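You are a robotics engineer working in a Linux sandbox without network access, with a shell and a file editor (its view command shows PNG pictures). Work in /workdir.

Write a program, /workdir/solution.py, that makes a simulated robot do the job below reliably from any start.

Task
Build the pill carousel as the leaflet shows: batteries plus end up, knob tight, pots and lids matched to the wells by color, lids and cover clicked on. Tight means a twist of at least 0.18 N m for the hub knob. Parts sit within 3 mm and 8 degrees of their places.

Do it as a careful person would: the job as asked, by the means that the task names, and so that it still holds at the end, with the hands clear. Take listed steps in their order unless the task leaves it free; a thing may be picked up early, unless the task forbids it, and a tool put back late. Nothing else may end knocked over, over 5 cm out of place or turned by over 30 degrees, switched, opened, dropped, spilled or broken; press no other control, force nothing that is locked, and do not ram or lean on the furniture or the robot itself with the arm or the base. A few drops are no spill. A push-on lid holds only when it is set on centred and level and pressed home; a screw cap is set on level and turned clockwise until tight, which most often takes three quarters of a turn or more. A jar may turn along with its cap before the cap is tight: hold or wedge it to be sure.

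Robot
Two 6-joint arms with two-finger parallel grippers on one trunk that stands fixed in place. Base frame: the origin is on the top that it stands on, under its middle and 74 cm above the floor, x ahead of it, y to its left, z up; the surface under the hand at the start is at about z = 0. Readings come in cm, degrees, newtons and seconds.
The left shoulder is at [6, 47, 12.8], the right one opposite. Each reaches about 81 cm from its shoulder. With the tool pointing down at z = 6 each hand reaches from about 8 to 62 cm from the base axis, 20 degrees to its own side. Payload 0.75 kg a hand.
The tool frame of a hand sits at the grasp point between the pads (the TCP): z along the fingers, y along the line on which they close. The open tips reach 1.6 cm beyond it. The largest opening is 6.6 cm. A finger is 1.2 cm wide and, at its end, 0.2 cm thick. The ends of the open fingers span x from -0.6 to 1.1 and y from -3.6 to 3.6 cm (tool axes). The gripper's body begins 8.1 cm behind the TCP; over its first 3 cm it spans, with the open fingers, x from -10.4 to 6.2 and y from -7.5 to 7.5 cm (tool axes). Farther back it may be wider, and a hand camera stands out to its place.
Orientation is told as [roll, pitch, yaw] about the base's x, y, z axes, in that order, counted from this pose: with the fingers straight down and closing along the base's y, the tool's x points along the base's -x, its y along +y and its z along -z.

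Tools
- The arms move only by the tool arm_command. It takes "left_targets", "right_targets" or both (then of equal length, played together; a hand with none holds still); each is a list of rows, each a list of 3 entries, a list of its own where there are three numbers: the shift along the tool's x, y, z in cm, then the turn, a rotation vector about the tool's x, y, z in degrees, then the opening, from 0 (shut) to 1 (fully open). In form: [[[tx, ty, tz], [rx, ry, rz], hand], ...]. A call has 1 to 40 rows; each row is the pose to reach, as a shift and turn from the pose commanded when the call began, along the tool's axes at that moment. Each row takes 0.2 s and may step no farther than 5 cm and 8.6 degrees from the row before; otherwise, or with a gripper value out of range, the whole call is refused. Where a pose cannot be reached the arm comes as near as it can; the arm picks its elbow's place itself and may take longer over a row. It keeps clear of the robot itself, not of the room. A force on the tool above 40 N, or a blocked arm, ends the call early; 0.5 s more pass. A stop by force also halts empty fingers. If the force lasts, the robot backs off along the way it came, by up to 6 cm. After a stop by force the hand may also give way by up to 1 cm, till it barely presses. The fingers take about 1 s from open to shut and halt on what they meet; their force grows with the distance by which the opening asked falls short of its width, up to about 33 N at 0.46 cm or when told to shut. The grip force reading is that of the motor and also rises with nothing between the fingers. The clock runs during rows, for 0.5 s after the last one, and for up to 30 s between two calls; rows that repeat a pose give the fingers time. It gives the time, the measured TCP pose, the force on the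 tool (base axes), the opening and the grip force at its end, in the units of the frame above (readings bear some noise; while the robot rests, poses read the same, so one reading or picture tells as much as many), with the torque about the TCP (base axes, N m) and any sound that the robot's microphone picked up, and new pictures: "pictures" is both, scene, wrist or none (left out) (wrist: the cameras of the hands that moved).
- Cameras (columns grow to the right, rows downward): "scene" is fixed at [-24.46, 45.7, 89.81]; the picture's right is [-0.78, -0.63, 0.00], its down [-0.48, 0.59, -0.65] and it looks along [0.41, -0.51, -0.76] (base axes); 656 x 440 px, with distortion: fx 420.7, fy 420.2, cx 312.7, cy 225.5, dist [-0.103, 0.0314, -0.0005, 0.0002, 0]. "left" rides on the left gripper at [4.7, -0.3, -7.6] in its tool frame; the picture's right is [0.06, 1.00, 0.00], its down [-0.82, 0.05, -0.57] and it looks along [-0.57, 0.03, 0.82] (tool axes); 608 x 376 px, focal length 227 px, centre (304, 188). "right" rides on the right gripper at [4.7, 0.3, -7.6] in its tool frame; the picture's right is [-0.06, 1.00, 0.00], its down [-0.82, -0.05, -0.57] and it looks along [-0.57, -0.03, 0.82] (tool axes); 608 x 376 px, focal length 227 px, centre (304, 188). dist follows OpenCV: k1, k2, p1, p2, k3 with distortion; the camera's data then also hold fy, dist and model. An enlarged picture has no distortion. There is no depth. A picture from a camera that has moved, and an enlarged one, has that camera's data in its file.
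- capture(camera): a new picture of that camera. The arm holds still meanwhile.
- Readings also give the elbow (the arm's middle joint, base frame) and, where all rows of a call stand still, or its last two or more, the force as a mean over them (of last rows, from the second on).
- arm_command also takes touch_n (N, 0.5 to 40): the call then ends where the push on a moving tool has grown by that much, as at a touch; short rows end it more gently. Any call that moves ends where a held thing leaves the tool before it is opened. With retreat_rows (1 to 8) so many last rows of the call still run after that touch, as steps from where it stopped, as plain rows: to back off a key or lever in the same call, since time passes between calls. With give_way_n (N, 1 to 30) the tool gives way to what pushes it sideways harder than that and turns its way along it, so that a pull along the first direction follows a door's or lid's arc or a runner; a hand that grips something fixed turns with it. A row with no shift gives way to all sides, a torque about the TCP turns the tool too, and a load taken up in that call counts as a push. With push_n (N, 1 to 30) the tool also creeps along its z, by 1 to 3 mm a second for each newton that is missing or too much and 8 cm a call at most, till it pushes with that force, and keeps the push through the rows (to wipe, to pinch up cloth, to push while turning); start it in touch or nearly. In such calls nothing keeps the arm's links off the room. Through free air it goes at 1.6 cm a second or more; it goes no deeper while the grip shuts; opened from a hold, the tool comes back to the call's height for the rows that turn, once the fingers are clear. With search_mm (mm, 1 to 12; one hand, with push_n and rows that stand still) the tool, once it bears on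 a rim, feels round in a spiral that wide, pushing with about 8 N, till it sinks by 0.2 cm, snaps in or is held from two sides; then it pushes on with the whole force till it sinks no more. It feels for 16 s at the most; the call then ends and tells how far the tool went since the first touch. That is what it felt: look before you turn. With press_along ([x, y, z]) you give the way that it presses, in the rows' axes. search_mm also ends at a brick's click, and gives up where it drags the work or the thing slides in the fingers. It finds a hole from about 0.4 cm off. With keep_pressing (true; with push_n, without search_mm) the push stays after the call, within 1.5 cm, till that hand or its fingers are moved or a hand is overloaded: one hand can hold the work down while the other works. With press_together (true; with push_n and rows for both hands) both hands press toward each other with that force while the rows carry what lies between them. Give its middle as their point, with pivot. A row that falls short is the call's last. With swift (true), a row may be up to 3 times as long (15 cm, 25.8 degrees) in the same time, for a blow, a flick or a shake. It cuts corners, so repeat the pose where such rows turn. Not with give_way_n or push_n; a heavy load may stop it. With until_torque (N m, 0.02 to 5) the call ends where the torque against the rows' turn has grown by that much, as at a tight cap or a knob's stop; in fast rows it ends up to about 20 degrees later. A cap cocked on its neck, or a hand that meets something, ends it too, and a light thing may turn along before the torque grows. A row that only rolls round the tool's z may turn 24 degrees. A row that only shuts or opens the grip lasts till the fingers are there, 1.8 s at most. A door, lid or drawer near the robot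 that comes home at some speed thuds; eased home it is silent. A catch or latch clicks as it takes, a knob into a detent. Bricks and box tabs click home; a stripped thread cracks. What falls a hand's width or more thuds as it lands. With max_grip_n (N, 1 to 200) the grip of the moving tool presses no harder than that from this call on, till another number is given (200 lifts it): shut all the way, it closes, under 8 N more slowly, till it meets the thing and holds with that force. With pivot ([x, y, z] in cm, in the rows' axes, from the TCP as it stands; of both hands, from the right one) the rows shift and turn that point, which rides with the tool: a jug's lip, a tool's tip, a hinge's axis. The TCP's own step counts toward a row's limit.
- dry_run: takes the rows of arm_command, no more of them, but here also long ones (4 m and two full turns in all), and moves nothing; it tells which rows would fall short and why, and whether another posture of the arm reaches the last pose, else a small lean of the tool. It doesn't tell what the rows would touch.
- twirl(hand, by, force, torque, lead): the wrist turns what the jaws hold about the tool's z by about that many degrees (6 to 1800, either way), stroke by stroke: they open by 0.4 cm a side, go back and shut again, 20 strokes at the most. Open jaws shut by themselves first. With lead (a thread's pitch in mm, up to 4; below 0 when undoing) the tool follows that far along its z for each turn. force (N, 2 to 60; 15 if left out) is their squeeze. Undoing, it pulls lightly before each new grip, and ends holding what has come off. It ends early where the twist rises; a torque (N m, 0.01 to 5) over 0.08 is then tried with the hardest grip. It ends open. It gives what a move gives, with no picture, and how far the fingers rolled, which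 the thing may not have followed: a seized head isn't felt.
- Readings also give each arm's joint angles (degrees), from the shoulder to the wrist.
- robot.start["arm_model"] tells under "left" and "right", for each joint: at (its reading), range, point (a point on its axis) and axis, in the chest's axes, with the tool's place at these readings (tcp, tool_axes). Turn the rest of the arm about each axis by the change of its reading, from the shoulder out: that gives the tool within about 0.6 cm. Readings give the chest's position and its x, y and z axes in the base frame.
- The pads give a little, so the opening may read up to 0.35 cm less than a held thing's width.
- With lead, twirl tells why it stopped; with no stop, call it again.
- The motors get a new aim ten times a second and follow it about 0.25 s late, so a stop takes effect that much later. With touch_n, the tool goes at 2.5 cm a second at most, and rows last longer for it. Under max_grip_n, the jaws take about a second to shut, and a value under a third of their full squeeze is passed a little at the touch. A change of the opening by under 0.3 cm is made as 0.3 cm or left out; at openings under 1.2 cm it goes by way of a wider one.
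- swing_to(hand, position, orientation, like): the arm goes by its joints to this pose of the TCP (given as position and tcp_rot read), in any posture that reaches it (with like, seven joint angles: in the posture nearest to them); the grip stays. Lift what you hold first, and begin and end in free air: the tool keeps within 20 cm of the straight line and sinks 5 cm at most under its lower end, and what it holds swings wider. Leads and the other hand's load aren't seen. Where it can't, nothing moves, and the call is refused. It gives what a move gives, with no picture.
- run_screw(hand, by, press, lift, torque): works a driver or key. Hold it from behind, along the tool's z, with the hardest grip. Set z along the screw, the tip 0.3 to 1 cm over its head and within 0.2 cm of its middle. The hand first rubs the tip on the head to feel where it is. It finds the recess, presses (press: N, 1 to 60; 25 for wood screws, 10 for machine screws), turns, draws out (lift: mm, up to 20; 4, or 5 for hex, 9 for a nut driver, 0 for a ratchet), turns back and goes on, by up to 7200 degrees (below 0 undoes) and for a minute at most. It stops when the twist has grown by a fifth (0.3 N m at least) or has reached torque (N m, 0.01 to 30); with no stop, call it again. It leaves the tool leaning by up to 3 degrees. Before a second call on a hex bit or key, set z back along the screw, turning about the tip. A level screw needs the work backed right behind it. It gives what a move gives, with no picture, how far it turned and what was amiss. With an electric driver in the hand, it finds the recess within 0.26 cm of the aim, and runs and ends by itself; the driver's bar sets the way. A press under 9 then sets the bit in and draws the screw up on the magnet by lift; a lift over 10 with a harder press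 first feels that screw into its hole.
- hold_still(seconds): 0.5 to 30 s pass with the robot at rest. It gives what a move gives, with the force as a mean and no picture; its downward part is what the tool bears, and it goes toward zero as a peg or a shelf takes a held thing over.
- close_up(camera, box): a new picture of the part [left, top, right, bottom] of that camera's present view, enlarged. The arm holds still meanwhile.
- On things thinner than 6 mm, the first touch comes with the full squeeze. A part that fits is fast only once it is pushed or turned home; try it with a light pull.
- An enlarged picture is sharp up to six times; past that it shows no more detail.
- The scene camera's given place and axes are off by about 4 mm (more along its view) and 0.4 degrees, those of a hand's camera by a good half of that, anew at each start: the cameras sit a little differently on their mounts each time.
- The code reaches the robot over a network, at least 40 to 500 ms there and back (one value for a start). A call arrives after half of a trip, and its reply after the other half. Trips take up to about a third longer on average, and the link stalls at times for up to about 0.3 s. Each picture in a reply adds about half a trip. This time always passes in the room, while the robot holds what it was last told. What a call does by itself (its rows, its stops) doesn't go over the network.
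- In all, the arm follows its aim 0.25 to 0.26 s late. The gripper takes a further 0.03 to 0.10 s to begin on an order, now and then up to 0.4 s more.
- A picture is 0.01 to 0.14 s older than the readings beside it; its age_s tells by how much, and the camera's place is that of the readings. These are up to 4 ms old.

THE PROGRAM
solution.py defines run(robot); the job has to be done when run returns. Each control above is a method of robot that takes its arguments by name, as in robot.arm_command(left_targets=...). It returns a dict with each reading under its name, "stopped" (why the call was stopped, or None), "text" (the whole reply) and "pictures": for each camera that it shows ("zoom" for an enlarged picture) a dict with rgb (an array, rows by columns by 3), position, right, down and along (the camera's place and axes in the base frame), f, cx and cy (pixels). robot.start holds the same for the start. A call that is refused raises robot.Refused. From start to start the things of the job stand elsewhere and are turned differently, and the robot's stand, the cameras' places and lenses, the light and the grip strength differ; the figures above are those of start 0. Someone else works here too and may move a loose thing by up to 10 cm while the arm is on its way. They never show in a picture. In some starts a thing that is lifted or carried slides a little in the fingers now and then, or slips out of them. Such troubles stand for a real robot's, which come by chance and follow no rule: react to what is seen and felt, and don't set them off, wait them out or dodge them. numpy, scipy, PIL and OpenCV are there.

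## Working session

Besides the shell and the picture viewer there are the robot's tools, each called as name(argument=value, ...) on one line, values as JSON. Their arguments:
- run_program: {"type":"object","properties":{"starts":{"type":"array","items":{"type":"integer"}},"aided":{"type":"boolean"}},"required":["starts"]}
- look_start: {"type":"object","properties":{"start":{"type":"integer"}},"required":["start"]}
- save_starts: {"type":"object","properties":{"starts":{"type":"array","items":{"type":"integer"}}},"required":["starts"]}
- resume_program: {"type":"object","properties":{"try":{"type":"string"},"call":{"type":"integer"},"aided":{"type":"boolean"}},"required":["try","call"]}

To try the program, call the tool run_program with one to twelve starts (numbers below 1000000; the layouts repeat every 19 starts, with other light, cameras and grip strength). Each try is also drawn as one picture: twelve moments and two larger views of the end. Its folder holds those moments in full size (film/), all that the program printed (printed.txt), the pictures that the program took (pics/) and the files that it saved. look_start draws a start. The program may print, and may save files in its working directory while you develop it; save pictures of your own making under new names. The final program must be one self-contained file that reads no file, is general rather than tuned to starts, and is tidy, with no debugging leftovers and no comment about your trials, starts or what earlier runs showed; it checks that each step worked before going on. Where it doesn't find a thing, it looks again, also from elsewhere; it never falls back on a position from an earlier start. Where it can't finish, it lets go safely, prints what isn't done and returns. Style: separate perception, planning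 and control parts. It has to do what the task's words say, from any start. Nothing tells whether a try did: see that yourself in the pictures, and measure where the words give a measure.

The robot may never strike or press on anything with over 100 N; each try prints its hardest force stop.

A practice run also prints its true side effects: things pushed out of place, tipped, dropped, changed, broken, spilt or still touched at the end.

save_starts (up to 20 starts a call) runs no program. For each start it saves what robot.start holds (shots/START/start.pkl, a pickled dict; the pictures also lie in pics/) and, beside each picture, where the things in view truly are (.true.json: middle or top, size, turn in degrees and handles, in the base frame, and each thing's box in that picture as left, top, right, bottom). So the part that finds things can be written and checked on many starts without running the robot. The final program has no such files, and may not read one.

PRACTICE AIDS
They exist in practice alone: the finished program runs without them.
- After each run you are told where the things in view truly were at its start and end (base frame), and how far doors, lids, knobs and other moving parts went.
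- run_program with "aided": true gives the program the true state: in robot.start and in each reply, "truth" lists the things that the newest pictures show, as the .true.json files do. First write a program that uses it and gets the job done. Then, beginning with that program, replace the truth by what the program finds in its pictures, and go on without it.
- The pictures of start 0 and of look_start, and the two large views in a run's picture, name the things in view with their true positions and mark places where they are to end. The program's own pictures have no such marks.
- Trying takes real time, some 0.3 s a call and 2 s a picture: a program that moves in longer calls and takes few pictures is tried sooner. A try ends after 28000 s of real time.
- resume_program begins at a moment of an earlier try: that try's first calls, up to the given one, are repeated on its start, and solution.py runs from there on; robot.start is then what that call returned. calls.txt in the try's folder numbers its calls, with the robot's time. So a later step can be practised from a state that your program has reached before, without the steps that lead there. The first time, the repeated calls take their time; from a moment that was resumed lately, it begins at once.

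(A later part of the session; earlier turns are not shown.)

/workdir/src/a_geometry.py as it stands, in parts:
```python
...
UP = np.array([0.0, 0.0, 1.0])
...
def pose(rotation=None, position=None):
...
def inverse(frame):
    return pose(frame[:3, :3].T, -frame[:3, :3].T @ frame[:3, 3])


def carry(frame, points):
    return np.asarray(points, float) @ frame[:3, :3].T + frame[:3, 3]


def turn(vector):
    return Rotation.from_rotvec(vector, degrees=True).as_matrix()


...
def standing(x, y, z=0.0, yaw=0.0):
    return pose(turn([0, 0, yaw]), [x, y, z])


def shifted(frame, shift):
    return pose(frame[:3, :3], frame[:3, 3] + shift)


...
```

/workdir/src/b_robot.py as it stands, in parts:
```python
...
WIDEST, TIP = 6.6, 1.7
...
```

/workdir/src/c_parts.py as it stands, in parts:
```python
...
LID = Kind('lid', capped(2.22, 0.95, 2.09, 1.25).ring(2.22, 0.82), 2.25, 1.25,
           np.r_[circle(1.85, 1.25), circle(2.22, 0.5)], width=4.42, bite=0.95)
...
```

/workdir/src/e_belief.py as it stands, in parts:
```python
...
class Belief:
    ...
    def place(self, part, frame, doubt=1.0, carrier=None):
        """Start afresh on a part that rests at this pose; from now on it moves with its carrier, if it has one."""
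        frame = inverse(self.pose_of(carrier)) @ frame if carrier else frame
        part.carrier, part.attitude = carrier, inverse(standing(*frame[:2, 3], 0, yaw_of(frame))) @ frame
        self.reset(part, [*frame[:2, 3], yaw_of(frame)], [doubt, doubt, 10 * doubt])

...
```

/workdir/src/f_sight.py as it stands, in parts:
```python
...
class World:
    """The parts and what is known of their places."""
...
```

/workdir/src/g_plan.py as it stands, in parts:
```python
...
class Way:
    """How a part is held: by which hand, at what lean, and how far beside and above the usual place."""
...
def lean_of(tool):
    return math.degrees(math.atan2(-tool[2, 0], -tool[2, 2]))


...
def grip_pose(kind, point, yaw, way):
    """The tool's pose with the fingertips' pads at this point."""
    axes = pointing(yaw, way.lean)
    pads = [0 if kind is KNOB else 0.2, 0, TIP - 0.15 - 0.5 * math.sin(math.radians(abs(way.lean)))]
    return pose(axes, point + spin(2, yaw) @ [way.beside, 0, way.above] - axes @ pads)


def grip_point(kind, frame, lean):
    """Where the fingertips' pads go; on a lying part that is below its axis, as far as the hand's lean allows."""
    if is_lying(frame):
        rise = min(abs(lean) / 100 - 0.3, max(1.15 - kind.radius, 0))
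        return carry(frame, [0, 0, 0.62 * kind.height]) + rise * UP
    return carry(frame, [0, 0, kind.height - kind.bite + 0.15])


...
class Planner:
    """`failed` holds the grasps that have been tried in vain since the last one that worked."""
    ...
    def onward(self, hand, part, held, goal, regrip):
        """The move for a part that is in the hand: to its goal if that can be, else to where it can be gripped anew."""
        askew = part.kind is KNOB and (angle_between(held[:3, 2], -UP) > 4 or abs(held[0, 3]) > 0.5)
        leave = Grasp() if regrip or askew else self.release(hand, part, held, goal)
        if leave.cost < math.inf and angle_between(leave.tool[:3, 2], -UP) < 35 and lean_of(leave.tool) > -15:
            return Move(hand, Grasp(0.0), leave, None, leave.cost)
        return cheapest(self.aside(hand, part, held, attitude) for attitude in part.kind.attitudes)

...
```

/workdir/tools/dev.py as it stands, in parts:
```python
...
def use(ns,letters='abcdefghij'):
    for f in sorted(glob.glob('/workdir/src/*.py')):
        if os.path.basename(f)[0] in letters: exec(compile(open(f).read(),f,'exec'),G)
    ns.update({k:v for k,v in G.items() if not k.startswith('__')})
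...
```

View /workdir/view/end_053.png

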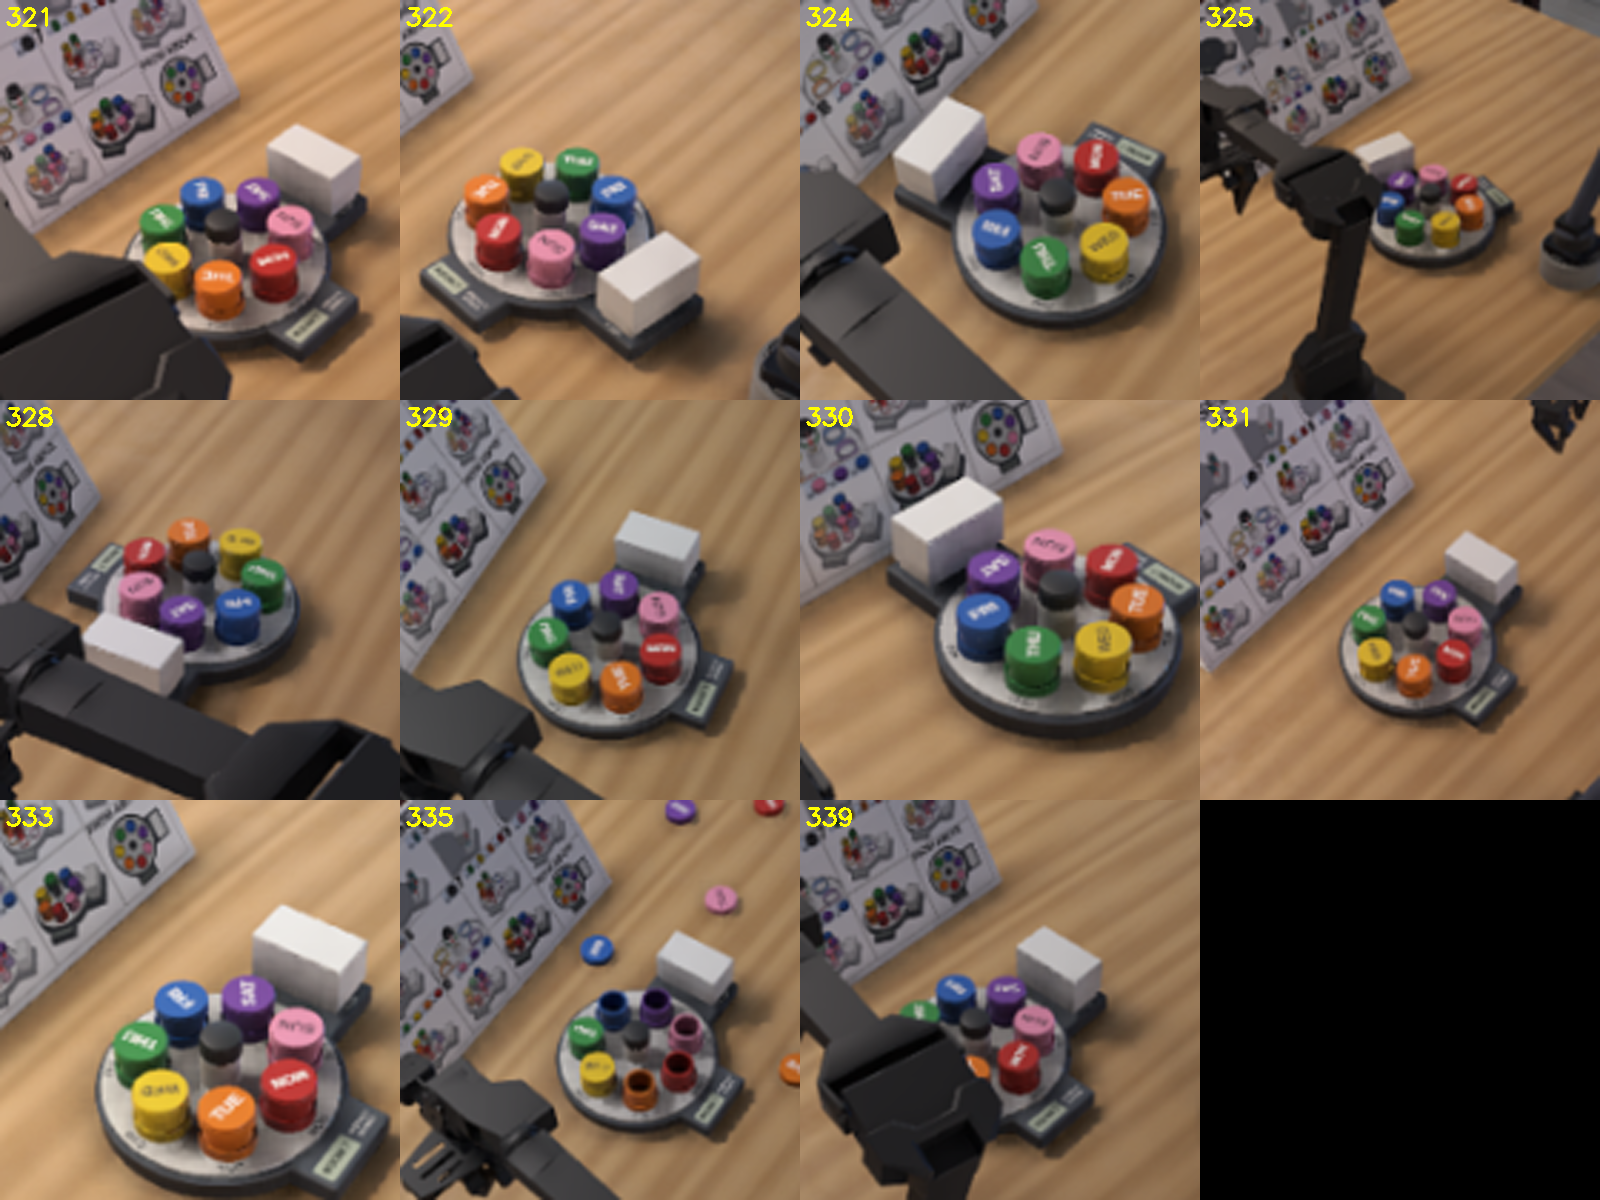

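```bash
cd /workdir; sed -n 305,313p src/i_job.py; cat src/e_belief.py | sed -n 1,400p | grep -n "class World" ; sed -n '/^class World/,$p' src/e_belief.py; sed -n '/def measure_hold/,/^    def [a-z_]*(self/p' src/f_sight.py; ls; ls tools; ls tries 2>/dev/null | tail -15
```

```text
            self.check_seat(seat, view, 0.05)
        elif not self.check_seat(seat, view, 0.25) and not self.check_seat(seat, self.eyes.take(hand), 0.25):
            self.find_again(seat)

    def find_again(self, seat):
        """Look for a seat from higher up, else count the base as lost; either way the move must be planned anew."""
        base = self.world.base
        for hand, tool in itertools.islice(self.planner.viewpoints(self.world.pose_of(base)[:2, 3]), 3):
            view = self.view_from(hand, shifted(tool, 5 * UP))
    def measure_hold(self, view, margin):
        """Take in how the held part sits between the fingers; tells whether it shows there."""
        hold, tool = self.world.hold, self.tool_of(self.correct(view))
        view.blockers.pop()
        frame, pads = view.camera @ hold.gripped, carry(tool, [0, 0, TIP - 0.5])
        strays = [pose(None, pads - drop * UP) @ pose(turn(swing * tool[:3, 1])) @ shifted(frame, -pads)
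                  for swing in (-30, -20, -10, 0, 10, 20, 30) for drop in (0, 0.8)]
        shape, others = hold.part.kind.shape, self.around(hold.part, frame)
        fit, firm = verify(view, shape, frame, others, strays, margin)
        if fit.support < 0.45:
            best = max((match(view, shape, [stray], 1.0, VAGUE, others) for stray in strays),
                       key=lambda candidate: candidate.support)
            if best.support > fit.support + 0.2:
                fit, firm = best, False
        note('   in hand', hold.part, 'sup', fit.support, fit.count, 'firm' if firm else 'SLID', 'pos', (inverse(tool) @ fit.pose)[:3, 3], 'moved', tool[:3, :3].T @ (fit.pose[:3, 3] - frame[:3, 3]), tool[:3, :3].T @ turn_vector(fit.pose[:3, :3] @ frame[:3, :3].T), 'tint', skin_tint(view, hold.part.kind, fit.pose))  #dev
        if fit.support < 0.36:
            return False
        hold.seen = inverse(view.camera) @ fit.pose
        if not firm or np.linalg.norm(fit.pose[:3, 3] - frame[:3, 3]) > 0.35:
            hold.gripped = hold.seen
        return True

    def measure_seated(self, view, part):
bak
exp
pics
runs
shots
solution.py
src
start0
tools
view
a1.py
a2.py
a3.py
a4.py
a5.py
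a6.py
a7.py
a8.py
a9.py
build.py
bundle.py
cams.py
col1.py
col2.py
col3.py
col4.py
cover.py
d1.py
d2.py
d3.py
d5.py
d6.py
dev.py
dips.py
ed.py
g1.py
g2.py
g3.py
g4.py
g5.py
h1.py
h2.py
harness.py
k1.py
knoblog.py
lags.py
lint.py
m1.py
m2.py
m3.py
m4.py
mc.py
mock.py
mont.py
mt.py
old
p1.py
p2.py
pics.py
px.py
r1.py
s1.py
s2.py
s3.py
s4.py
s5.py
s6.py
s7.py
s8.py
s9.py
sh.sh
slips.py
sumr.py
sysid.py
t1.py
t2.py
tints.py
worlds.py
```

```bash
cd /workdir; cat src/h_control.py; sed -n '/^def hand_points/,/^def /p;/^def lowest_tip/,/^def /p;/^def is_tipped/,/^def /p;/^def is_lying/,/^def /p;/^def outline/,/^def /p' src/*.py; grep -n "^LID\|^POT\|^BATTERY\|^KNOB\|^BUSHING\|^COVER\|^WHEEL" -A3 src/c_parts.py | head -70; sed -n '/^class Kind/,/^def /p' src/c_parts.py
```

```text
# ======================================================================================
# Control: moving an arm with soft, sticky joints to where it is truly wanted.
# ======================================================================================

STIFFNESS = np.radians([43, 265, 227, 37, 37, 22])
SHOULDER_JOINT, WRIST_JOINTS = 1, [3, 4]


class Mishap(Exception):
    """Something went otherwise than planned; the step can be tried again."""


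class Link:
    """The line to the robot; it keeps the latest readings and the sounds heard."""

    def __init__(self, robot):
        self.robot, self.readings, self.sounds = robot, robot.start, ''

    def call(self, name, **arguments):
        try:
            reply = getattr(self.robot, name)(**arguments)
        except self.robot.Refused as refusal:
            raise Mishap(f'refused: {refusal}') from refusal
        if 'left_position' in reply:
            self.readings = reply
        self.sounds += ''.join(re.findall(r'heard:.*', reply['text']))
        return reply

    def heard_click(self):
        return bool(re.search('snap|click', self.sounds))


class Arm:
    """`aim` is the commanded pose, `read` the one that the motors tell and `tool` the true one.

    A joint rests anywhere in a band about its aim plus its sag. To turn it, the aim leads by the band's half
    width; to keep it still, the aim goes to the band's middle. Rows only tell changes of the aim, so their
    small errors add up: `drift` counts the calls since the aim was last set outright.
    """

    def __init__(self, link, belief, hand):
        self.link, self.belief, self.hand = link, belief, hand
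        self.aim, self.drift, self.opening, self.bias = self.read, math.inf, WIDEST, np.zeros(6)

    def reading(self, name):
        return self.link.readings[f'{self.hand}_{name}']

    @property
    def read(self):
        return pose(Rotation.from_euler('xyz', self.reading('tcp_rot'), degrees=True).as_matrix() @ TOOL_DOWN,
                    self.reading('position'))

    @property
    def joints(self):
        return joints_for(self.hand, self.read)

    @property
    def tool(self):
        return self.belief.true_tool(self.hand, self.read)

    @property
    def gap(self):
        return self.reading('finger_gap')

    def still(self, joints):
        """The aim at which the joints rest at these angles."""
        return joints - 0.46 * gravity_load(self.hand, joints) - self.bias

    def band(self, joints):
        return 0.22 + 0.245 * np.abs(gravity_load(self.hand, joints))

    def take_charge(self):
        """In free air, tell the arm outright to be where it is, so that its aim is known."""
        aim = tool_at(self.hand, self.still(self.joints))
        self.link.call('swing_to', hand=self.hand, position=aim[:3, 3].tolist(), like=self.reading('joint angles'),
                       orientation=Rotation.from_matrix(aim[:3, :3] @ TOOL_DOWN).as_euler('xyz', degrees=True).tolist())
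        self.aim, self.drift = aim, 0

    def targets(self, rows):
        opening = min(self.opening / WIDEST, 1.0)
        return {f'{self.hand}_targets': [[shift.tolist(), vector.tolist(), opening] for shift, vector in rows]}

    def reaches(self, tool):
        """Whether the robot would let the hand go straight to this pose."""
        move = inverse(self.aim) @ tool_at(self.hand, self.still(self.belief.read_joints(self.hand, tool)))
        reply = self.link.call('dry_run', **self.targets([(move[:3, 3], turn_vector(move[:3, :3]))]))
        return 'fall short' not in reply['text']

    def send(self, rows, end, **options):
        """One call with these shifts and turns, which leave the aim at the pose `end`."""
        reply = self.link.call('arm_command', **self.targets(rows), **options)
        if reply['stopped'] or 'out of reach' in reply['text']:
            self.aim, self.drift = tool_at(self.hand, self.still(self.joints)), math.inf
            raise Mishap(reply['stopped'] or f'the {self.hand} arm fell short')
        self.aim, self.drift = end, self.drift + 1

    def play(self, aims, **options):
        """Send aims that are given as joint angles."""
        poses = []
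        for joints in aims:
            poses += steps_between(poses[-1] if poses else self.aim, tool_at(self.hand, joints), 4.8, 8.4)
        while poses:
            rows = [(move[:3, 3], turn_vector(move[:3, :3])) for move in inverse(self.aim) @ np.array(poses[:40])]
            rows = list(itertools.takewhile(lambda row: np.linalg.norm(row[1]) < 165, rows))
            self.send(rows, poses[len(rows) - 1], **options)
            poses = poses[len(rows):]

    def lead(self, path, **options):
        """Bring the joints through these angles and keep them at the last ones."""
        path = np.array([self.joints, *path])
        ahead, behind = (np.clip(np.arange(1, len(path)) + k, 0, len(path) - 1) for k in (1, -3))
        ways = np.clip((path[ahead] - path[behind]) / 0.15, -1, 1)
        aims = [self.still(joints) + way * self.band(joints) for joints, way in zip(path[1:], ways)]
        self.play([*aims, aims[-1], aims[-1], self.still(path[-1])], **options)
        return self.joints - path[-1]

    def follow(self, tools, **options):
        return self.lead([self.belief.read_joints(self.hand, tool) for tool in tools], **options)

    def slide(self, *goals, pace=0.6):
        """Go straight from pose to pose."""
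        self.follow([tool for a, b in zip([self.tool, *goals], goals) for tool in steps_between(a, b, pace)])
        note('   slide off', self.tool[:3, 3] - goals[-1][:3, 3], 'F', self.reading('contact_force'))  #dev

    def travel(self, path, pace):
        """Follow a path through free air at up to `pace` cm a row, starting and ending gently."""
        lengths = [max(np.linalg.norm(b[:3, 3] - a[:3, 3]), pace * angle_apart(a, b) / 7.5, 1e-6)
                   for a, b in zip(path, path[1:])]
        marks, tools, gone = np.r_[0, np.cumsum(lengths)], [], 0.0
        while gone < marks[-1]:
            gone = min(marks[-1], gone + min(pace, 0.8 + 0.5 * gone, 0.5 + 0.35 * (marks[-1] - gone)))
            k = min(np.searchsorted(marks, gone, side='right'), len(path) - 1)
            tools.append(between(path[k - 1], path[k], (gone - marks[k - 1]) / lengths[k - 1]))
        miss = self.follow(tools)
        note('   travel', self.hand, 'miss', miss, 'bias', self.bias)  #dev
        if self.drift < math.inf:
            self.bias += 0.15 * np.clip(miss, -0.5, 0.5) * [0, 1, 1, 0, 1, 0]
        if self.drift > 10:
            with contextlib.suppress(Mishap):
                self.take_charge()

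    def point_at(self, joints, point):
        """Where a point of the tool truly is when the motors tell these angles."""
        return carry(tool_at(self.hand, joints + self.belief.joint_error(self.hand, joints)), point)

    def dipped(self, joints, point, z):
        """The angles after the shoulder alone has brought a point of the tool to this height."""
        joints = joints.copy()
        for _ in range(2):
            now = self.point_at(joints, point)
            joints[SHOULDER_JOINT] += math.degrees((now[2] - z) / np.linalg.norm((now - shoulder(self.hand))[:2]))
        return joints

    def dip(self, point, z):
        """Raise or lower a point of the tool by the shoulder alone, which hardly lets it stray sideways."""
        start, goal = self.joints, self.dipped(self.joints, point, z)
        lead = np.sign(goal - start) * self.band(goal)
        aims = np.tile(joints_for(self.hand, self.aim), (7, 1))
        moving = [self.still(start + share * (goal - start)) + lead for share in (0, 0.35, 0.7, 1, 1, 1)]
        aims[:, SHOULDER_JOINT] = np.array([*moving, self.still(goal)])[:, SHOULDER_JOINT]
        self.play(aims)
        note('   dip', 'moved', self.joints - goal)  #dev

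    def line_up(self, point, target, tolerance, tries=6):
        """Turn the wrist until a dip would bring a point of the tool to the target; tells how far off it stays."""
        for attempt in range(tries + 1):
            joints = self.joints
            there = self.dipped(joints, point, target[2])
            miss = (self.point_at(there, point) - target)[:2]
            note('   line up', attempt, miss)  #dev
            if np.linalg.norm(miss) < tolerance * (1 + 0.12 * attempt) or attempt == tries:
                return float(np.linalg.norm(miss))
            reach = np.array([self.point_at(self.dipped(there + step, point, target[2]), point)
                              - self.point_at(there, point) for step in np.eye(6)[WRIST_JOINTS]])[:, :2].T
            change = np.zeros(6)
            change[WRIST_JOINTS] = -np.linalg.solve(reach, miss)
            change[WRIST_JOINTS] *= np.abs(change[WRIST_JOINTS]) * np.linalg.norm(reach, axis=0) > 0.5 * tolerance
            self.shake(joints + change, np.sign(change))

    def shake(self, joints, ways):
        """Rock the chosen joints about these angles, ever less, so that they stick in the band's middle."""
        middle = np.where(ways, self.still(joints), joints_for(self.hand, self.aim))
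        self.play([middle + ways * swing for swing in (0.9, -0.9, 0.8, -0.7, 0.6, -0.5, 0.4, -0.3, 0)])

    def press(self, point, force):
        """Bear straight down on what a point of the tool rests on."""
        joints = self.joints
        sink = np.array([self.point_at(joints - step / 2, point)[2] - self.point_at(joints + step / 2, point)[2]
                         for step in np.eye(6)])
        bend = force * np.degrees(sink) / 100 / STIFFNESS
        start = joints_for(self.hand, self.aim)
        goal = self.still(joints) + bend + np.clip(bend / 0.3, -1, 1) * self.band(joints)
        self.play([start + share * (goal - start) for share in (0.35, 0.7, 1, 1)])
        note('   press', force, 'z', self.point_at(self.joints, point), 'F', self.reading('contact_force'), self.link.sounds)  #dev

    def lower_until_touch(self):
        with contextlib.suppress(Mishap):
            self.follow(steps_between(self.tool, shifted(self.tool, (TIP - self.tool[2, 3]) * UP), 0.5), touch_n=12)

    def relax(self):
        self.play([self.still(self.joints)] * 2)

    def set_fingers(self, opening, **options):
        self.opening = opening
        self.send([np.zeros((2, 3))], self.aim, **options)

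    def roll(self, angle, pace, **options):
        """Turn the hand about its own axis, clockwise as seen from behind it."""
        vectors = np.outer(np.linspace(0, angle, math.ceil(abs(angle) / pace) + 1)[1:], UP)
        self.send([(np.zeros(3), vector) for vector in vectors], self.aim @ pose(turn(vectors[-1])), **options)
def is_lying(frame):
    return abs(frame[2, 2]) < 0.7


def is_tipped(frame):
def is_tipped(frame):
    return frame[2, 2] < 0.985


def yaw_of(frame):
def lowest_tip(tool):
    """The point of the shut fingers, in the tool's axes, that touches a level top first."""
    return np.array([0.3 - 0.55 * np.clip(tool[2, 0] / 0.09, -1, 1), 0, TIP - 0.05])


def fingers_shape(gap):
def hand_points(gap):
    """Points on the hand's surface in the tool's axes, and how much room each one needs."""
    points = []
    for back in (0, 0.4, 0.8, 1.3, 1.9, 2.6, 3.4, 4.4):
        for x in np.linspace(-0.4 - 0.5 * back, 0.9 + 0.2 * back, 5):
            points += [(x, gap / 2 + y, TIP - back) for y in (0, 0.22 + 0.45 * back)]
    points += [(x, gap / 2 + y, z) for x, z in ((-3.7, -5.1), (-1, -3.6), (1.8, -2.9), (3.2, -4), (3.2, -7), (-3.7, -7))
               for y in (0.5, 1.8, 3.1)]
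    points += [(x, -y, z) for x, y, z in points]
    rail = itertools.product((-2.6, 0, 2.6), np.linspace(-7.5, 7.5, 9), (-7.7, -10.2))
    camera = itertools.product((4.5, 6.3), (-1.2, 1.2), (-7.2, -9.5))
    bracket = [(x, y, z) for x, z in ((-4.5, -8.7), (-7, -11), (-9, -10.2), (-10.8, -9.6), (-12.2, -12), (-8.5, -14.2))
               for y in (-2.6, 0, 2.6)]
    wrist = [(*(4.5 * spin(2, angle)[:2, 0]), z) for angle in range(0, 360, 45) for z in (-13.5, -18, -22)]
    points += [*rail, *camera, *bracket, *wrist]
    points = np.array(points)
    return points, np.clip(0.1 + 0.07 * (TIP - points[:, 2]), 0.1, 0.9)


def fixtures_shape():
def outline(kind):
    """Points on a part's outside."""
    if kind is COVER:
        return np.array(list(itertools.product((-2.36, 0, 2.36), np.linspace(-4.36, 4.36, 5), (0, 4.47))))
    top = WELL_RIM if kind is WHEEL else kind.height
    foot = circle(kind.radius, 0, count=int(8 + 4 * kind.radius))
    return np.r_[foot, circle(kind.radius, top, count=12), [[0, 0, 0]]]


@dataclass(eq=False, repr=False)
class Part:
    """`state` is one of lost, loose, held and fitted; `attitude` is the pose on the carrier apart from x, y and yaw."""
    kind: Kind
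    colour: str = ''
    state: str = 'lost'
    carrier: 'Part' = None
    attitude: np.ndarray = None
    handled: bool = False

    def __str__(self):
        return f'{self.colour} {self.kind.name}'.strip()

    @property
    def stack(self):
        """This part and all those that carry it."""
        return [self, *self.carrier.stack] if self.carrier else [self]


@dataclass
class Seat:
    """Where a part belongs on its carrier.

    The part passes over everything at the height `clear` above it and has to be in line within `tolerance` at `mouth`.
    The `marks` are the parts by which the camera finds the seat.
    """
    carrier: Part
    offset: np.ndarray
    clear: float
    mouth: float
    tolerance: float
    marks: tuple


# ======================================================================================
# Perception: fitting a shape's edges to a picture.
# ======================================================================================

TABLE_DEPTH, TABLE_SIDE = 72.0, 72.0
FIRM, RESTING = (0.6, 0.6, 2, 0.3, 0.3, 0.15), (1.5, 1.5, 4, 1.5, 1.5, 0.4)
VAGUE, ADRIFT = (6, 6, 6, 2, 2, 2), (15, 15, 15, 2, 2, 2)


class View:
    """A picture without distortion, and the camera that took it; `cast` is how that camera renders white."""

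    def __init__(self, picture, source=None, gap=None):
        self.source, self.gap = source, gap
        self.rgb = np.ascontiguousarray(picture['rgb'])
        self.f, self.centre = picture['f'], np.array([picture['cx'], picture['cy']])
        self.height, self.width = self.rgb.shape[:2]
        axes = np.array([picture['right'], picture['down'], picture['along']], float).T
        self.read_camera = pose(Rotation.from_matrix(axes).as_matrix(), picture['position'])
        self.camera = self.read_camera
        self.blockers, self.cast = [], np.ones(3)

    @property
    @functools.lru_cache(maxsize=1)
    def lab(self):
        return cv2.cvtColor(self.rgb.astype(np.float32) / 255, cv2.COLOR_RGB2Lab)

    @property
    @functools.lru_cache(maxsize=1)
    def smooth(self):
        return cv2.GaussianBlur(self.lab, (0, 0), 0.8)

    @property
    def eye(self):
        return self.camera[:3, 3]

    def project(self, points):
        local = carry(inverse(self.camera), points)
        return self.centre + self.f * local[..., :2] / np.maximum(local[..., 2:], 0.1)

    def inside(self, pixels, border=2):
        return np.all((pixels > border) & (pixels < np.array([self.width, self.height]) - border), -1)

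    def pixel_size(self, point):
        return max(carry(inverse(self.camera), point)[2], 1.0) / self.f

    def sample(self, image, pixels):
        grid = (np.asarray(pixels) - 0.5).astype(np.float32).reshape(len(pixels), -1, 2)
        values = cv2.remap(image, grid, None, cv2.INTER_LINEAR, borderMode=cv2.BORDER_REPLICATE)
        return values.reshape(*np.shape(pixels)[:-1], *image.shape[2:])

    def shows(self, points, others=()):
        """Which points lie in the picture and behind none of the (shape, pose) pairs."""
        seen = self.inside(self.project(points))
        for shape, frame in itertools.chain(self.blockers, others):
            if seen.any():
                back = inverse(frame)
                seen[seen] = ~shape.hides(carry(back, points[seen]), carry(back, self.eye), 0.08)
        return seen

    @functools.lru_cache(maxsize=5)
    def edge_maps(self, scale):
        """For each of eight directions, how strong an edge runs that way within `scale` pixels."""
        small = cv2.resize(self.lab, None, fx=1 / scale, fy=1 / scale, interpolation=cv2.INTER_AREA)
        small = cv2.GaussianBlur(small, (0, 0), 0.6)
        gx, gy = (cv2.Sobel(small, cv2.CV_32F, *order) / 8 for order in ((1, 0), (0, 1)))
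        xx, yy, xy = (gx * gx).sum(2), (gy * gy).sum(2), (gx * gy).sum(2)
        power = np.sqrt((xx - yy) ** 2 + 4 * xy ** 2)
        normal = 0.5 * np.arctan2(2 * xy, xx - yy)
        strength = power / (power + 9)
        maps = [strength * np.exp(4 * (np.cos(2 * (normal - k * np.pi / 8)) - 1)) for k in range(8)]
        maps = [cv2.GaussianBlur(m.astype(np.float32), (0, 0), 0.7) for m in maps]
        maps = [m - 0.7 * cv2.blur(m, (11, 11)) for m in maps]
        return np.pad(np.array(maps), ((0, 0), (1, 1), (1, 1)))

    def edge_strength(self, x, y, depth, directions, scale):
        """The edge maps at points that are given in the camera's axes."""
        maps, zoom = self.edge_maps(scale), np.float32(self.f / scale) / np.maximum(depth, np.float32(0.1))
        columns = np.clip(np.float32(self.centre[0] / scale + 1) + x * zoom, 0, maps.shape[2] - 1).astype(np.int32)
        rows = np.clip(np.float32(self.centre[1] / scale + 1) + y * zoom, 0, maps.shape[1] - 1).astype(np.int32)
        return maps[directions, rows, columns]

    def has_edges(self, points, pixels):
        """Which points are in sight and have a fair share of edges within so many pixels."""
        strong = (self.edge_maps(2).max(0) > 0.2).astype(np.float32)
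        size = int(pixels * 1.3) | 1
        near = cv2.blur(strong, (size, size)) * size
        return self.shows(points) & (self.sample(near, self.project(points) / 2 + 1) > 2.5)


class Fit:
    """A pose, the share of the shape's visible edges that the picture bears out, and the pose's information."""

    def __init__(self, frame, support=0.0, count=0, information=None):
        self.pose, self.support, self.count, self.information = frame, support, count, information


def visible_edges(view, shape, frame, others=(), spacing=4.0):
93:WHEEL = Kind('wheel', wheel_shape(), 9.8, 3.6, circle(3.2, WELL_FLOOR), period=360 / 7, width=3.16, bite=1.8,
94-             tilt_doubt=0.3, size_doubt=0.002, least_merit=0.5)
95:COVER = Kind('cover', Shape().box([-2.355, -4.36, 0], [2.355, 4.36, 4.47]), 5.0, 4.47, circle(1.8, 4.47), period=180,
96-             width=4.71, bite=2.0)
97:BATTERY = Kind('battery', capped(1.3, 4.7, 1.22, 4.83, 0.12).ring(1.3, 3.3).ring(0.34, 4.97), 1.3, 5.0,
98-               np.r_[circle(0.8, 4.84), circle(1.3, 4.0)], width=2.6, bite=2.0, least_merit=0.52, topples=True)
99:BUSHING = Kind('bushing', Shape().tube(0.54, 0.9, 0, 3.8), 0.9, 3.8, np.r_[circle(0.72, 3.8), circle(0.9, 2.5)],
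100-               width=1.8, bite=1.8, least_merit=0.5, topples=True)
101:KNOB = Kind('knob', capped(1.71, 1.32, 1.62, 1.66), 1.72, 1.9, circle(1.2, 1.8), width=3.42, bite=1.5)
102:POT = Kind('pot', pot_shape(), 1.9, 3.38, np.r_[circle(1.73, 3.38), circle(1.87, 2.5), circle(1.58, 2.7)],
103-           width=3.75, bite=1.6, topples=True)
104:LID = Kind('lid', capped(2.22, 0.95, 2.09, 1.25).ring(2.22, 0.82), 2.25, 1.25,
105-           np.r_[circle(1.85, 1.25), circle(2.22, 0.5)], width=4.42, bite=0.95)
106-LEAFLET = Kind('leaflet', leaflet_shape(), 28.0, 26.0,
107-               np.array([[15 * s, y, 26 * s] for s in (0.2, 0.5, 0.8) for y in range(-18, 19, 4)]),
class Kind:
    name: str
    shape: Shape
    radius: float
    height: float
    skin: np.ndarray
    period: float = 0.0
    width: float = 0.0
    bite: float = 0.0
    tilt_doubt: float = 0.8
    size_doubt: float = 0.008
    least_merit: float = 0.55
    topples: bool = False

    def tipped(self, angle, level=0.0):
        """The attitude in which the part leans so far, with its lowest point at this level."""
        sine = math.sin(math.radians(angle))
        return pose(turn([0, angle, 0]), [-sine * self.height / 2, 0, level + sine * self.radius])

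    @property
    def attitudes(self):
        """How the part can rest on the table."""
        return (UPRIGHT, self.tipped(90)) if self.topples else (UPRIGHT,)

    @property
    def perches(self):
        """Roughly, how it can come to rest on or against other parts."""
        leaning = itertools.product((25, 55, 90), (0.8, 3.2)) if self.radius < 3 else ()
        return [self.tipped(0, level) for level in (0.8, 2.5, 4.2, 6.1, 7.7)] + [self.tipped(*way) for way in leaning]


BASE = Kind('base', base_shape(), 10.3, PIN_TOP, circle(7, DECK), period=360, tilt_doubt=0.3, size_doubt=0.003,
            least_merit=0.5)
WHEEL = Kind('wheel', wheel_shape(), 9.8, 3.6, circle(3.2, WELL_FLOOR), period=360 / 7, width=3.16, bite=1.8,
             tilt_doubt=0.3, size_doubt=0.002, least_merit=0.5)
COVER = Kind('cover', Shape().box([-2.355, -4.36, 0], [2.355, 4.36, 4.47]), 5.0, 4.47, circle(1.8, 4.47), period=180,
             width=4.71, bite=2.0)
BATTERY = Kind('battery', capped(1.3, 4.7, 1.22, 4.83, 0.12).ring(1.3, 3.3).ring(0.34, 4.97), 1.3, 5.0,
               np.r_[circle(0.8, 4.84), circle(1.3, 4.0)], width=2.6, bite=2.0, least_merit=0.52, topples=True)
BUSHING = Kind('bushing', Shape().tube(0.54, 0.9, 0, 3.8), 0.9, 3.8, np.r_[circle(0.72, 3.8), circle(0.9, 2.5)],
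               width=1.8, bite=1.8, least_merit=0.5, topples=True)
KNOB = Kind('knob', capped(1.71, 1.32, 1.62, 1.66), 1.72, 1.9, circle(1.2, 1.8), width=3.42, bite=1.5)
POT = Kind('pot', pot_shape(), 1.9, 3.38, np.r_[circle(1.73, 3.38), circle(1.87, 2.5), circle(1.58, 2.7)],
           width=3.75, bite=1.6, topples=True)
LID = Kind('lid', capped(2.22, 0.95, 2.09, 1.25).ring(2.22, 0.82), 2.25, 1.25,
           np.r_[circle(1.85, 1.25), circle(2.22, 0.5)], width=4.42, bite=0.95)
LEAFLET = Kind('leaflet', leaflet_shape(), 28.0, 26.0,
               np.array([[15 * s, y, 26 * s] for s in (0.2, 0.5, 0.8) for y in range(-18, 19, 4)]),
               period=360, least_merit=0.4)


def outline(kind):
```

```bash
cd /workdir; grep -n "class World" -A95 src/*.py | cut -d- -f3- | sed -n 1,120p; cat > /tmp/t.py <<'E'
from dev import *
use(globals(),'abcdefg')
w=World(); p=Planner(w)
lid=w.lids['orange']
w.belief.place(lid, standing(16,-1,0)); lid.state='held'
for lean in (0,20,28,36):
  tool=grip_pose(LID, grip_point(LID,standing(40,-20,0),lean), 20, Way('right',lean))
  frame=standing(40,-20,0)
  pads=carry(tool,[0,0,TIP-0.5])
  for drop in (-0.4,-0.2,0,0.4):
    row=[]
    for swing in (-40,-30,-20,-10,0,10,20,30,40):
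      f=pose(None,pads-drop*UP)@pose(turn(swing*tool[:3,1]))@shifted(frame,-pads)
      held=inverse(tool)@f
      m=p.onward('right',lid,held,None,True)
      row.append('%5.1f'%m.cost + ('(%3.0f)'%lean_of(m.leave.tool) if m.cost<1e9 else '     '))
    print(lean,drop,*row)
E
cd tools; time PYTHONPATH=.:$PYTHONPATH python /tmp/t.py
```

```text
src/f_sight.py:58:class World:
    """The parts and what is known of their places."""

    def __init__(self):
        self.belief, self.hold = Belief(), None
        self.leaflet, self.base, self.wheel, self.cover, self.bushing, self.knob = (
            Part(kind) for kind in (LEAFLET, BASE, WHEEL, COVER, BUSHING, KNOB))
        self.batteries = [Part(BATTERY), Part(BATTERY)]
        self.pots, self.lids = ({colour: Part(kind, colour) for colour in COLOURS} for kind in (POT, LID))
        self.parts = [self.leaflet, self.base, self.wheel, *self.pots.values(), *self.lids.values(), self.cover,
                      *self.batteries, self.knob, self.bushing]

    def pose_of(self, part):
        return self.belief.pose_of(part)

    def seat_pose(self, seat):
        return self.pose_of(seat.carrier) @ seat.offset

    def take_hold(self, hand, part, held):
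        self.belief.place(part, self.pose_of(part))
        seen = inverse(self.belief.mount(hand)) @ held
        part.state, self.hold = 'held', Hold(hand, part, seen, seen)

    def held_pose(self):
        """The held part's pose in the tool's axes."""
        return self.belief.mount(self.hold.hand) @ self.hold.seen

    def is_holding(self, hand):
        return self.hold is not None and self.hold.hand == hand

    def lost(self, kind=None):
        return [part for part in self.parts if part.state == 'lost' and kind in (None, part.kind)]

    def solids(self, near, within, but=()):
        """The (shape, pose) pairs of the resting parts around a point."""
        resting = [(part, self.pose_of(part)) for part in self.parts
                   if part not in but and all(member.state in ('loose', 'fitted') for member in part.stack)]
        return [(part.kind.shape, frame) for part, frame in resting
                if np.linalg.norm(frame[:2, 3] - near[:2]) < within + part.kind.radius + 7 * (part.kind is BASE)]

    def room_at(self, points, but=()):
        """How far points just above the table are from the known things."""
        points = np.c_[points[:, :2], np.full(len(points), 0.2)]
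        room = FIXTURES.distances(points)
        for shape, frame in self.solids(points.mean(0), np.ptp(points, axis=0).max() + 12, but):
            room = np.minimum(room, shape.distances(carry(inverse(frame), points)))
        return room

    def settled(self, kind, frame, eye):
        """A pose moved a little along the line of sight, till the part just rests on something; None if it can't."""
        steps = np.linspace(-1.2, 1.2, 25)
        shifts, solids = np.outer(steps, unit(frame[:3, 3] - eye)), self.solids(frame[:3, 3], kind.radius + kind.height)
        points = carry(frame, np.r_[outline(kind), kind.skin, circle(kind.radius / 2, 0)])
        gaps = np.abs([room_about(points + shift, solids).min() for shift in shifts])
        best = np.argmin(gaps + 0.15 * np.abs(steps))
        return shifted(frame, shifts[best]) if gaps[best] < 0.3 else None


class Eyes:
    """Takes pictures and feeds what they show to the world."""

    def __init__(self, link, world):
        self.link, self.world, self.belief = link, world, world.belief
        self.lenses = {source: View(picture) for source, picture in link.robot.start['pictures'].items()}
        self.whites = {source: [] for source in self.lenses}

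    def take(self, source, box=None):
        lens = self.lenses[source]
        box = box or [0, 0, lens.width, lens.height]
        picture = self.link.call('close_up', camera=source, box=[float(value) for value in box])['pictures']['zoom']
        return self.correct(View(picture, source, self.link.readings.get(f'{source}_finger_gap')))

    def correct(self, view):
        """Bring a view's camera, and the fingers and their load before it, up to date with the belief."""
        view.camera = self.belief.camera(view.source, view.read_camera)
        view.cast = np.median(self.whites[view.source] or [np.ones(3)], axis=0)
        if view.source in SIDES:
            view.blockers = [(fingers_shape(view.gap), self.tool_of(view))]
        if self.world.is_holding(view.source):
            view.blockers.append((self.world.hold.part.kind.shape, view.camera @ self.world.hold.seen))
        return view

    def tool_of(self, view):
        return view.camera @ inverse(self.belief.mount(view.source))

    def aim_at(self, source, points, tool=None):
        """An enlarged picture that holds these points; a hand's camera needs its tool's pose."""
        lens = self.lenses[source]
        if source in SIDES:
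            lens.camera = tool @ self.belief.mount(source)
        size = np.array([lens.width, lens.height], float)
        pixels = np.clip(lens.project(points), 0, size)
        extent = size * np.clip((np.ptp(pixels, axis=0) / size).max(), 0.25, 1)
        corner = np.clip((pixels.min(0) + pixels.max(0) - extent) / 2, 0, size - extent)
        return self.take(source, [*corner, *(corner + extent)])

0 -0.4   1.8(-40)   2.0(-30)   2.0(-20)   1.9(-10)   1.6( -0)   inf        inf        inf        inf     
0 -0.2   1.2(-40)   1.3(-30)   1.2(-20)   1.1(-10)   0.8( -0)   1.4( 10)   1.9( 20)   inf        inf     
0 0   0.9(-40)   0.9(-30)   0.5(-20)   0.3(-10)   0.0( -0)   0.6( 10)   1.1( 20)   1.7( 30)   2.1( 40)
0 0.4   0.5(-40)   0.4(-30)   0.1(-20)   0.0(-10)   0.0( -0)   0.0( 10)   0.0( 20)   0.3( 30)   0.9( 40)
20 -0.4   inf        inf        2.0( -0)   inf        inf        inf        inf        inf        inf     
20 -0.2   1.5(-20)   1.4(-10)   1.2( -0)   1.9( 10)   inf        inf        inf        inf        inf     
20 0   1.0(-20)   0.7(-10)   0.5( -0)   1.1( 10)   1.6( 20)   2.1( 30)   inf        inf        inf     
20 0.4   0.1(-20)   0.0(-10)   0.0( -0)   0.0( 10)   0.0( 20)   0.6( 30)   1.0( 40)   1.3( 50)   inf     
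28 -0.4   inf        inf        inf        inf        inf        inf        inf        inf        inf     
28 -0.2   1.6(-12)   1.4( -2)   1.9(  8)   inf        inf        inf        inf        inf        inf     
28 0   0.9(-12)   0.7( -2)   1.1(  8)   1.7( 18)   inf        inf        inf        inf        inf     
28 0.4   0.0(-12)   0.0( -2)   0.0(  8)   0.1( 18)   0.6( 28)   1.1( 38)   1.3( 48)   inf        inf     
36 -0.4   inf        inf        inf        inf        inf        inf        inf        inf        inf     
36 -0.2   1.5( -4)   1.8(  6)   inf        inf        inf        inf        inf        inf        inf     
36 0   0.9( -4)   1.1(  6)   1.7( 16)   inf        inf        inf        inf        inf        inf     
36 0.4   0.0( -4)   0.0(  6)   0.2( 16)   0.6( 26)   1.1( 36)   1.3( 46)   2.1( 56)   inf        inf     
real	0m46.817s
user	0m46.623s
sys	0m0.068s
```

```bash
cd /workdir; ls runs | tail -3; ls runs/053* | head -20; d=$(ls -d runs/053*335* runs/053*/*335* 2>/dev/null | head -1); echo $d; cat $d/printed.txt | tail -8; tail -22 $d/calls.txt | cut -c1-260
```

```text
053_start333
053_start335
053_start339
runs/053_start321:
calls.txt
film
film.png
pics
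printed.txt
solution.py

runs/053_start322:
calls.txt
film
film.png
pics
printed.txt
solution.py

runs/053_start324:
calls.txt
film
film.png
runs/053_start335
Setback with the bushing: stopped in row 7 (left hand): the held thing left the tool; the commanded pose is now the measured one.
Setback with the bushing: the bushing is not where it was.
Setback with the orange lid: the orange lid has slid in the fingers.
Stopped: no hand gets the orange lid to its place. Not fitted: orange lid, red lid, pink lid, purple lid, blue lid.
542 1132.4 s arm_command
543 1133.4 s arm_command
544 1135.7 s arm_command
545 1141.7 s arm_command
546 1142.5 s swing_to
547 1148.4 s arm_command
548 1148.5 s close_up
549 1148.8 s dry_run
550 1151.1 s arm_command
551 1153.0 s arm_command
552 1154.7 s arm_command
553 1161.1 s arm_command
554 1163.9 s arm_command
555 1164.7 s swing_to
556 1164.8 s close_up
557 1166.6 s arm_command
558 1168.8 s arm_command
559 1170.6 s arm_command
560 1172.8 s arm_command
561 1178.8 s arm_command
562 1180.0 s arm_command
563 1184.7 s arm_command
```

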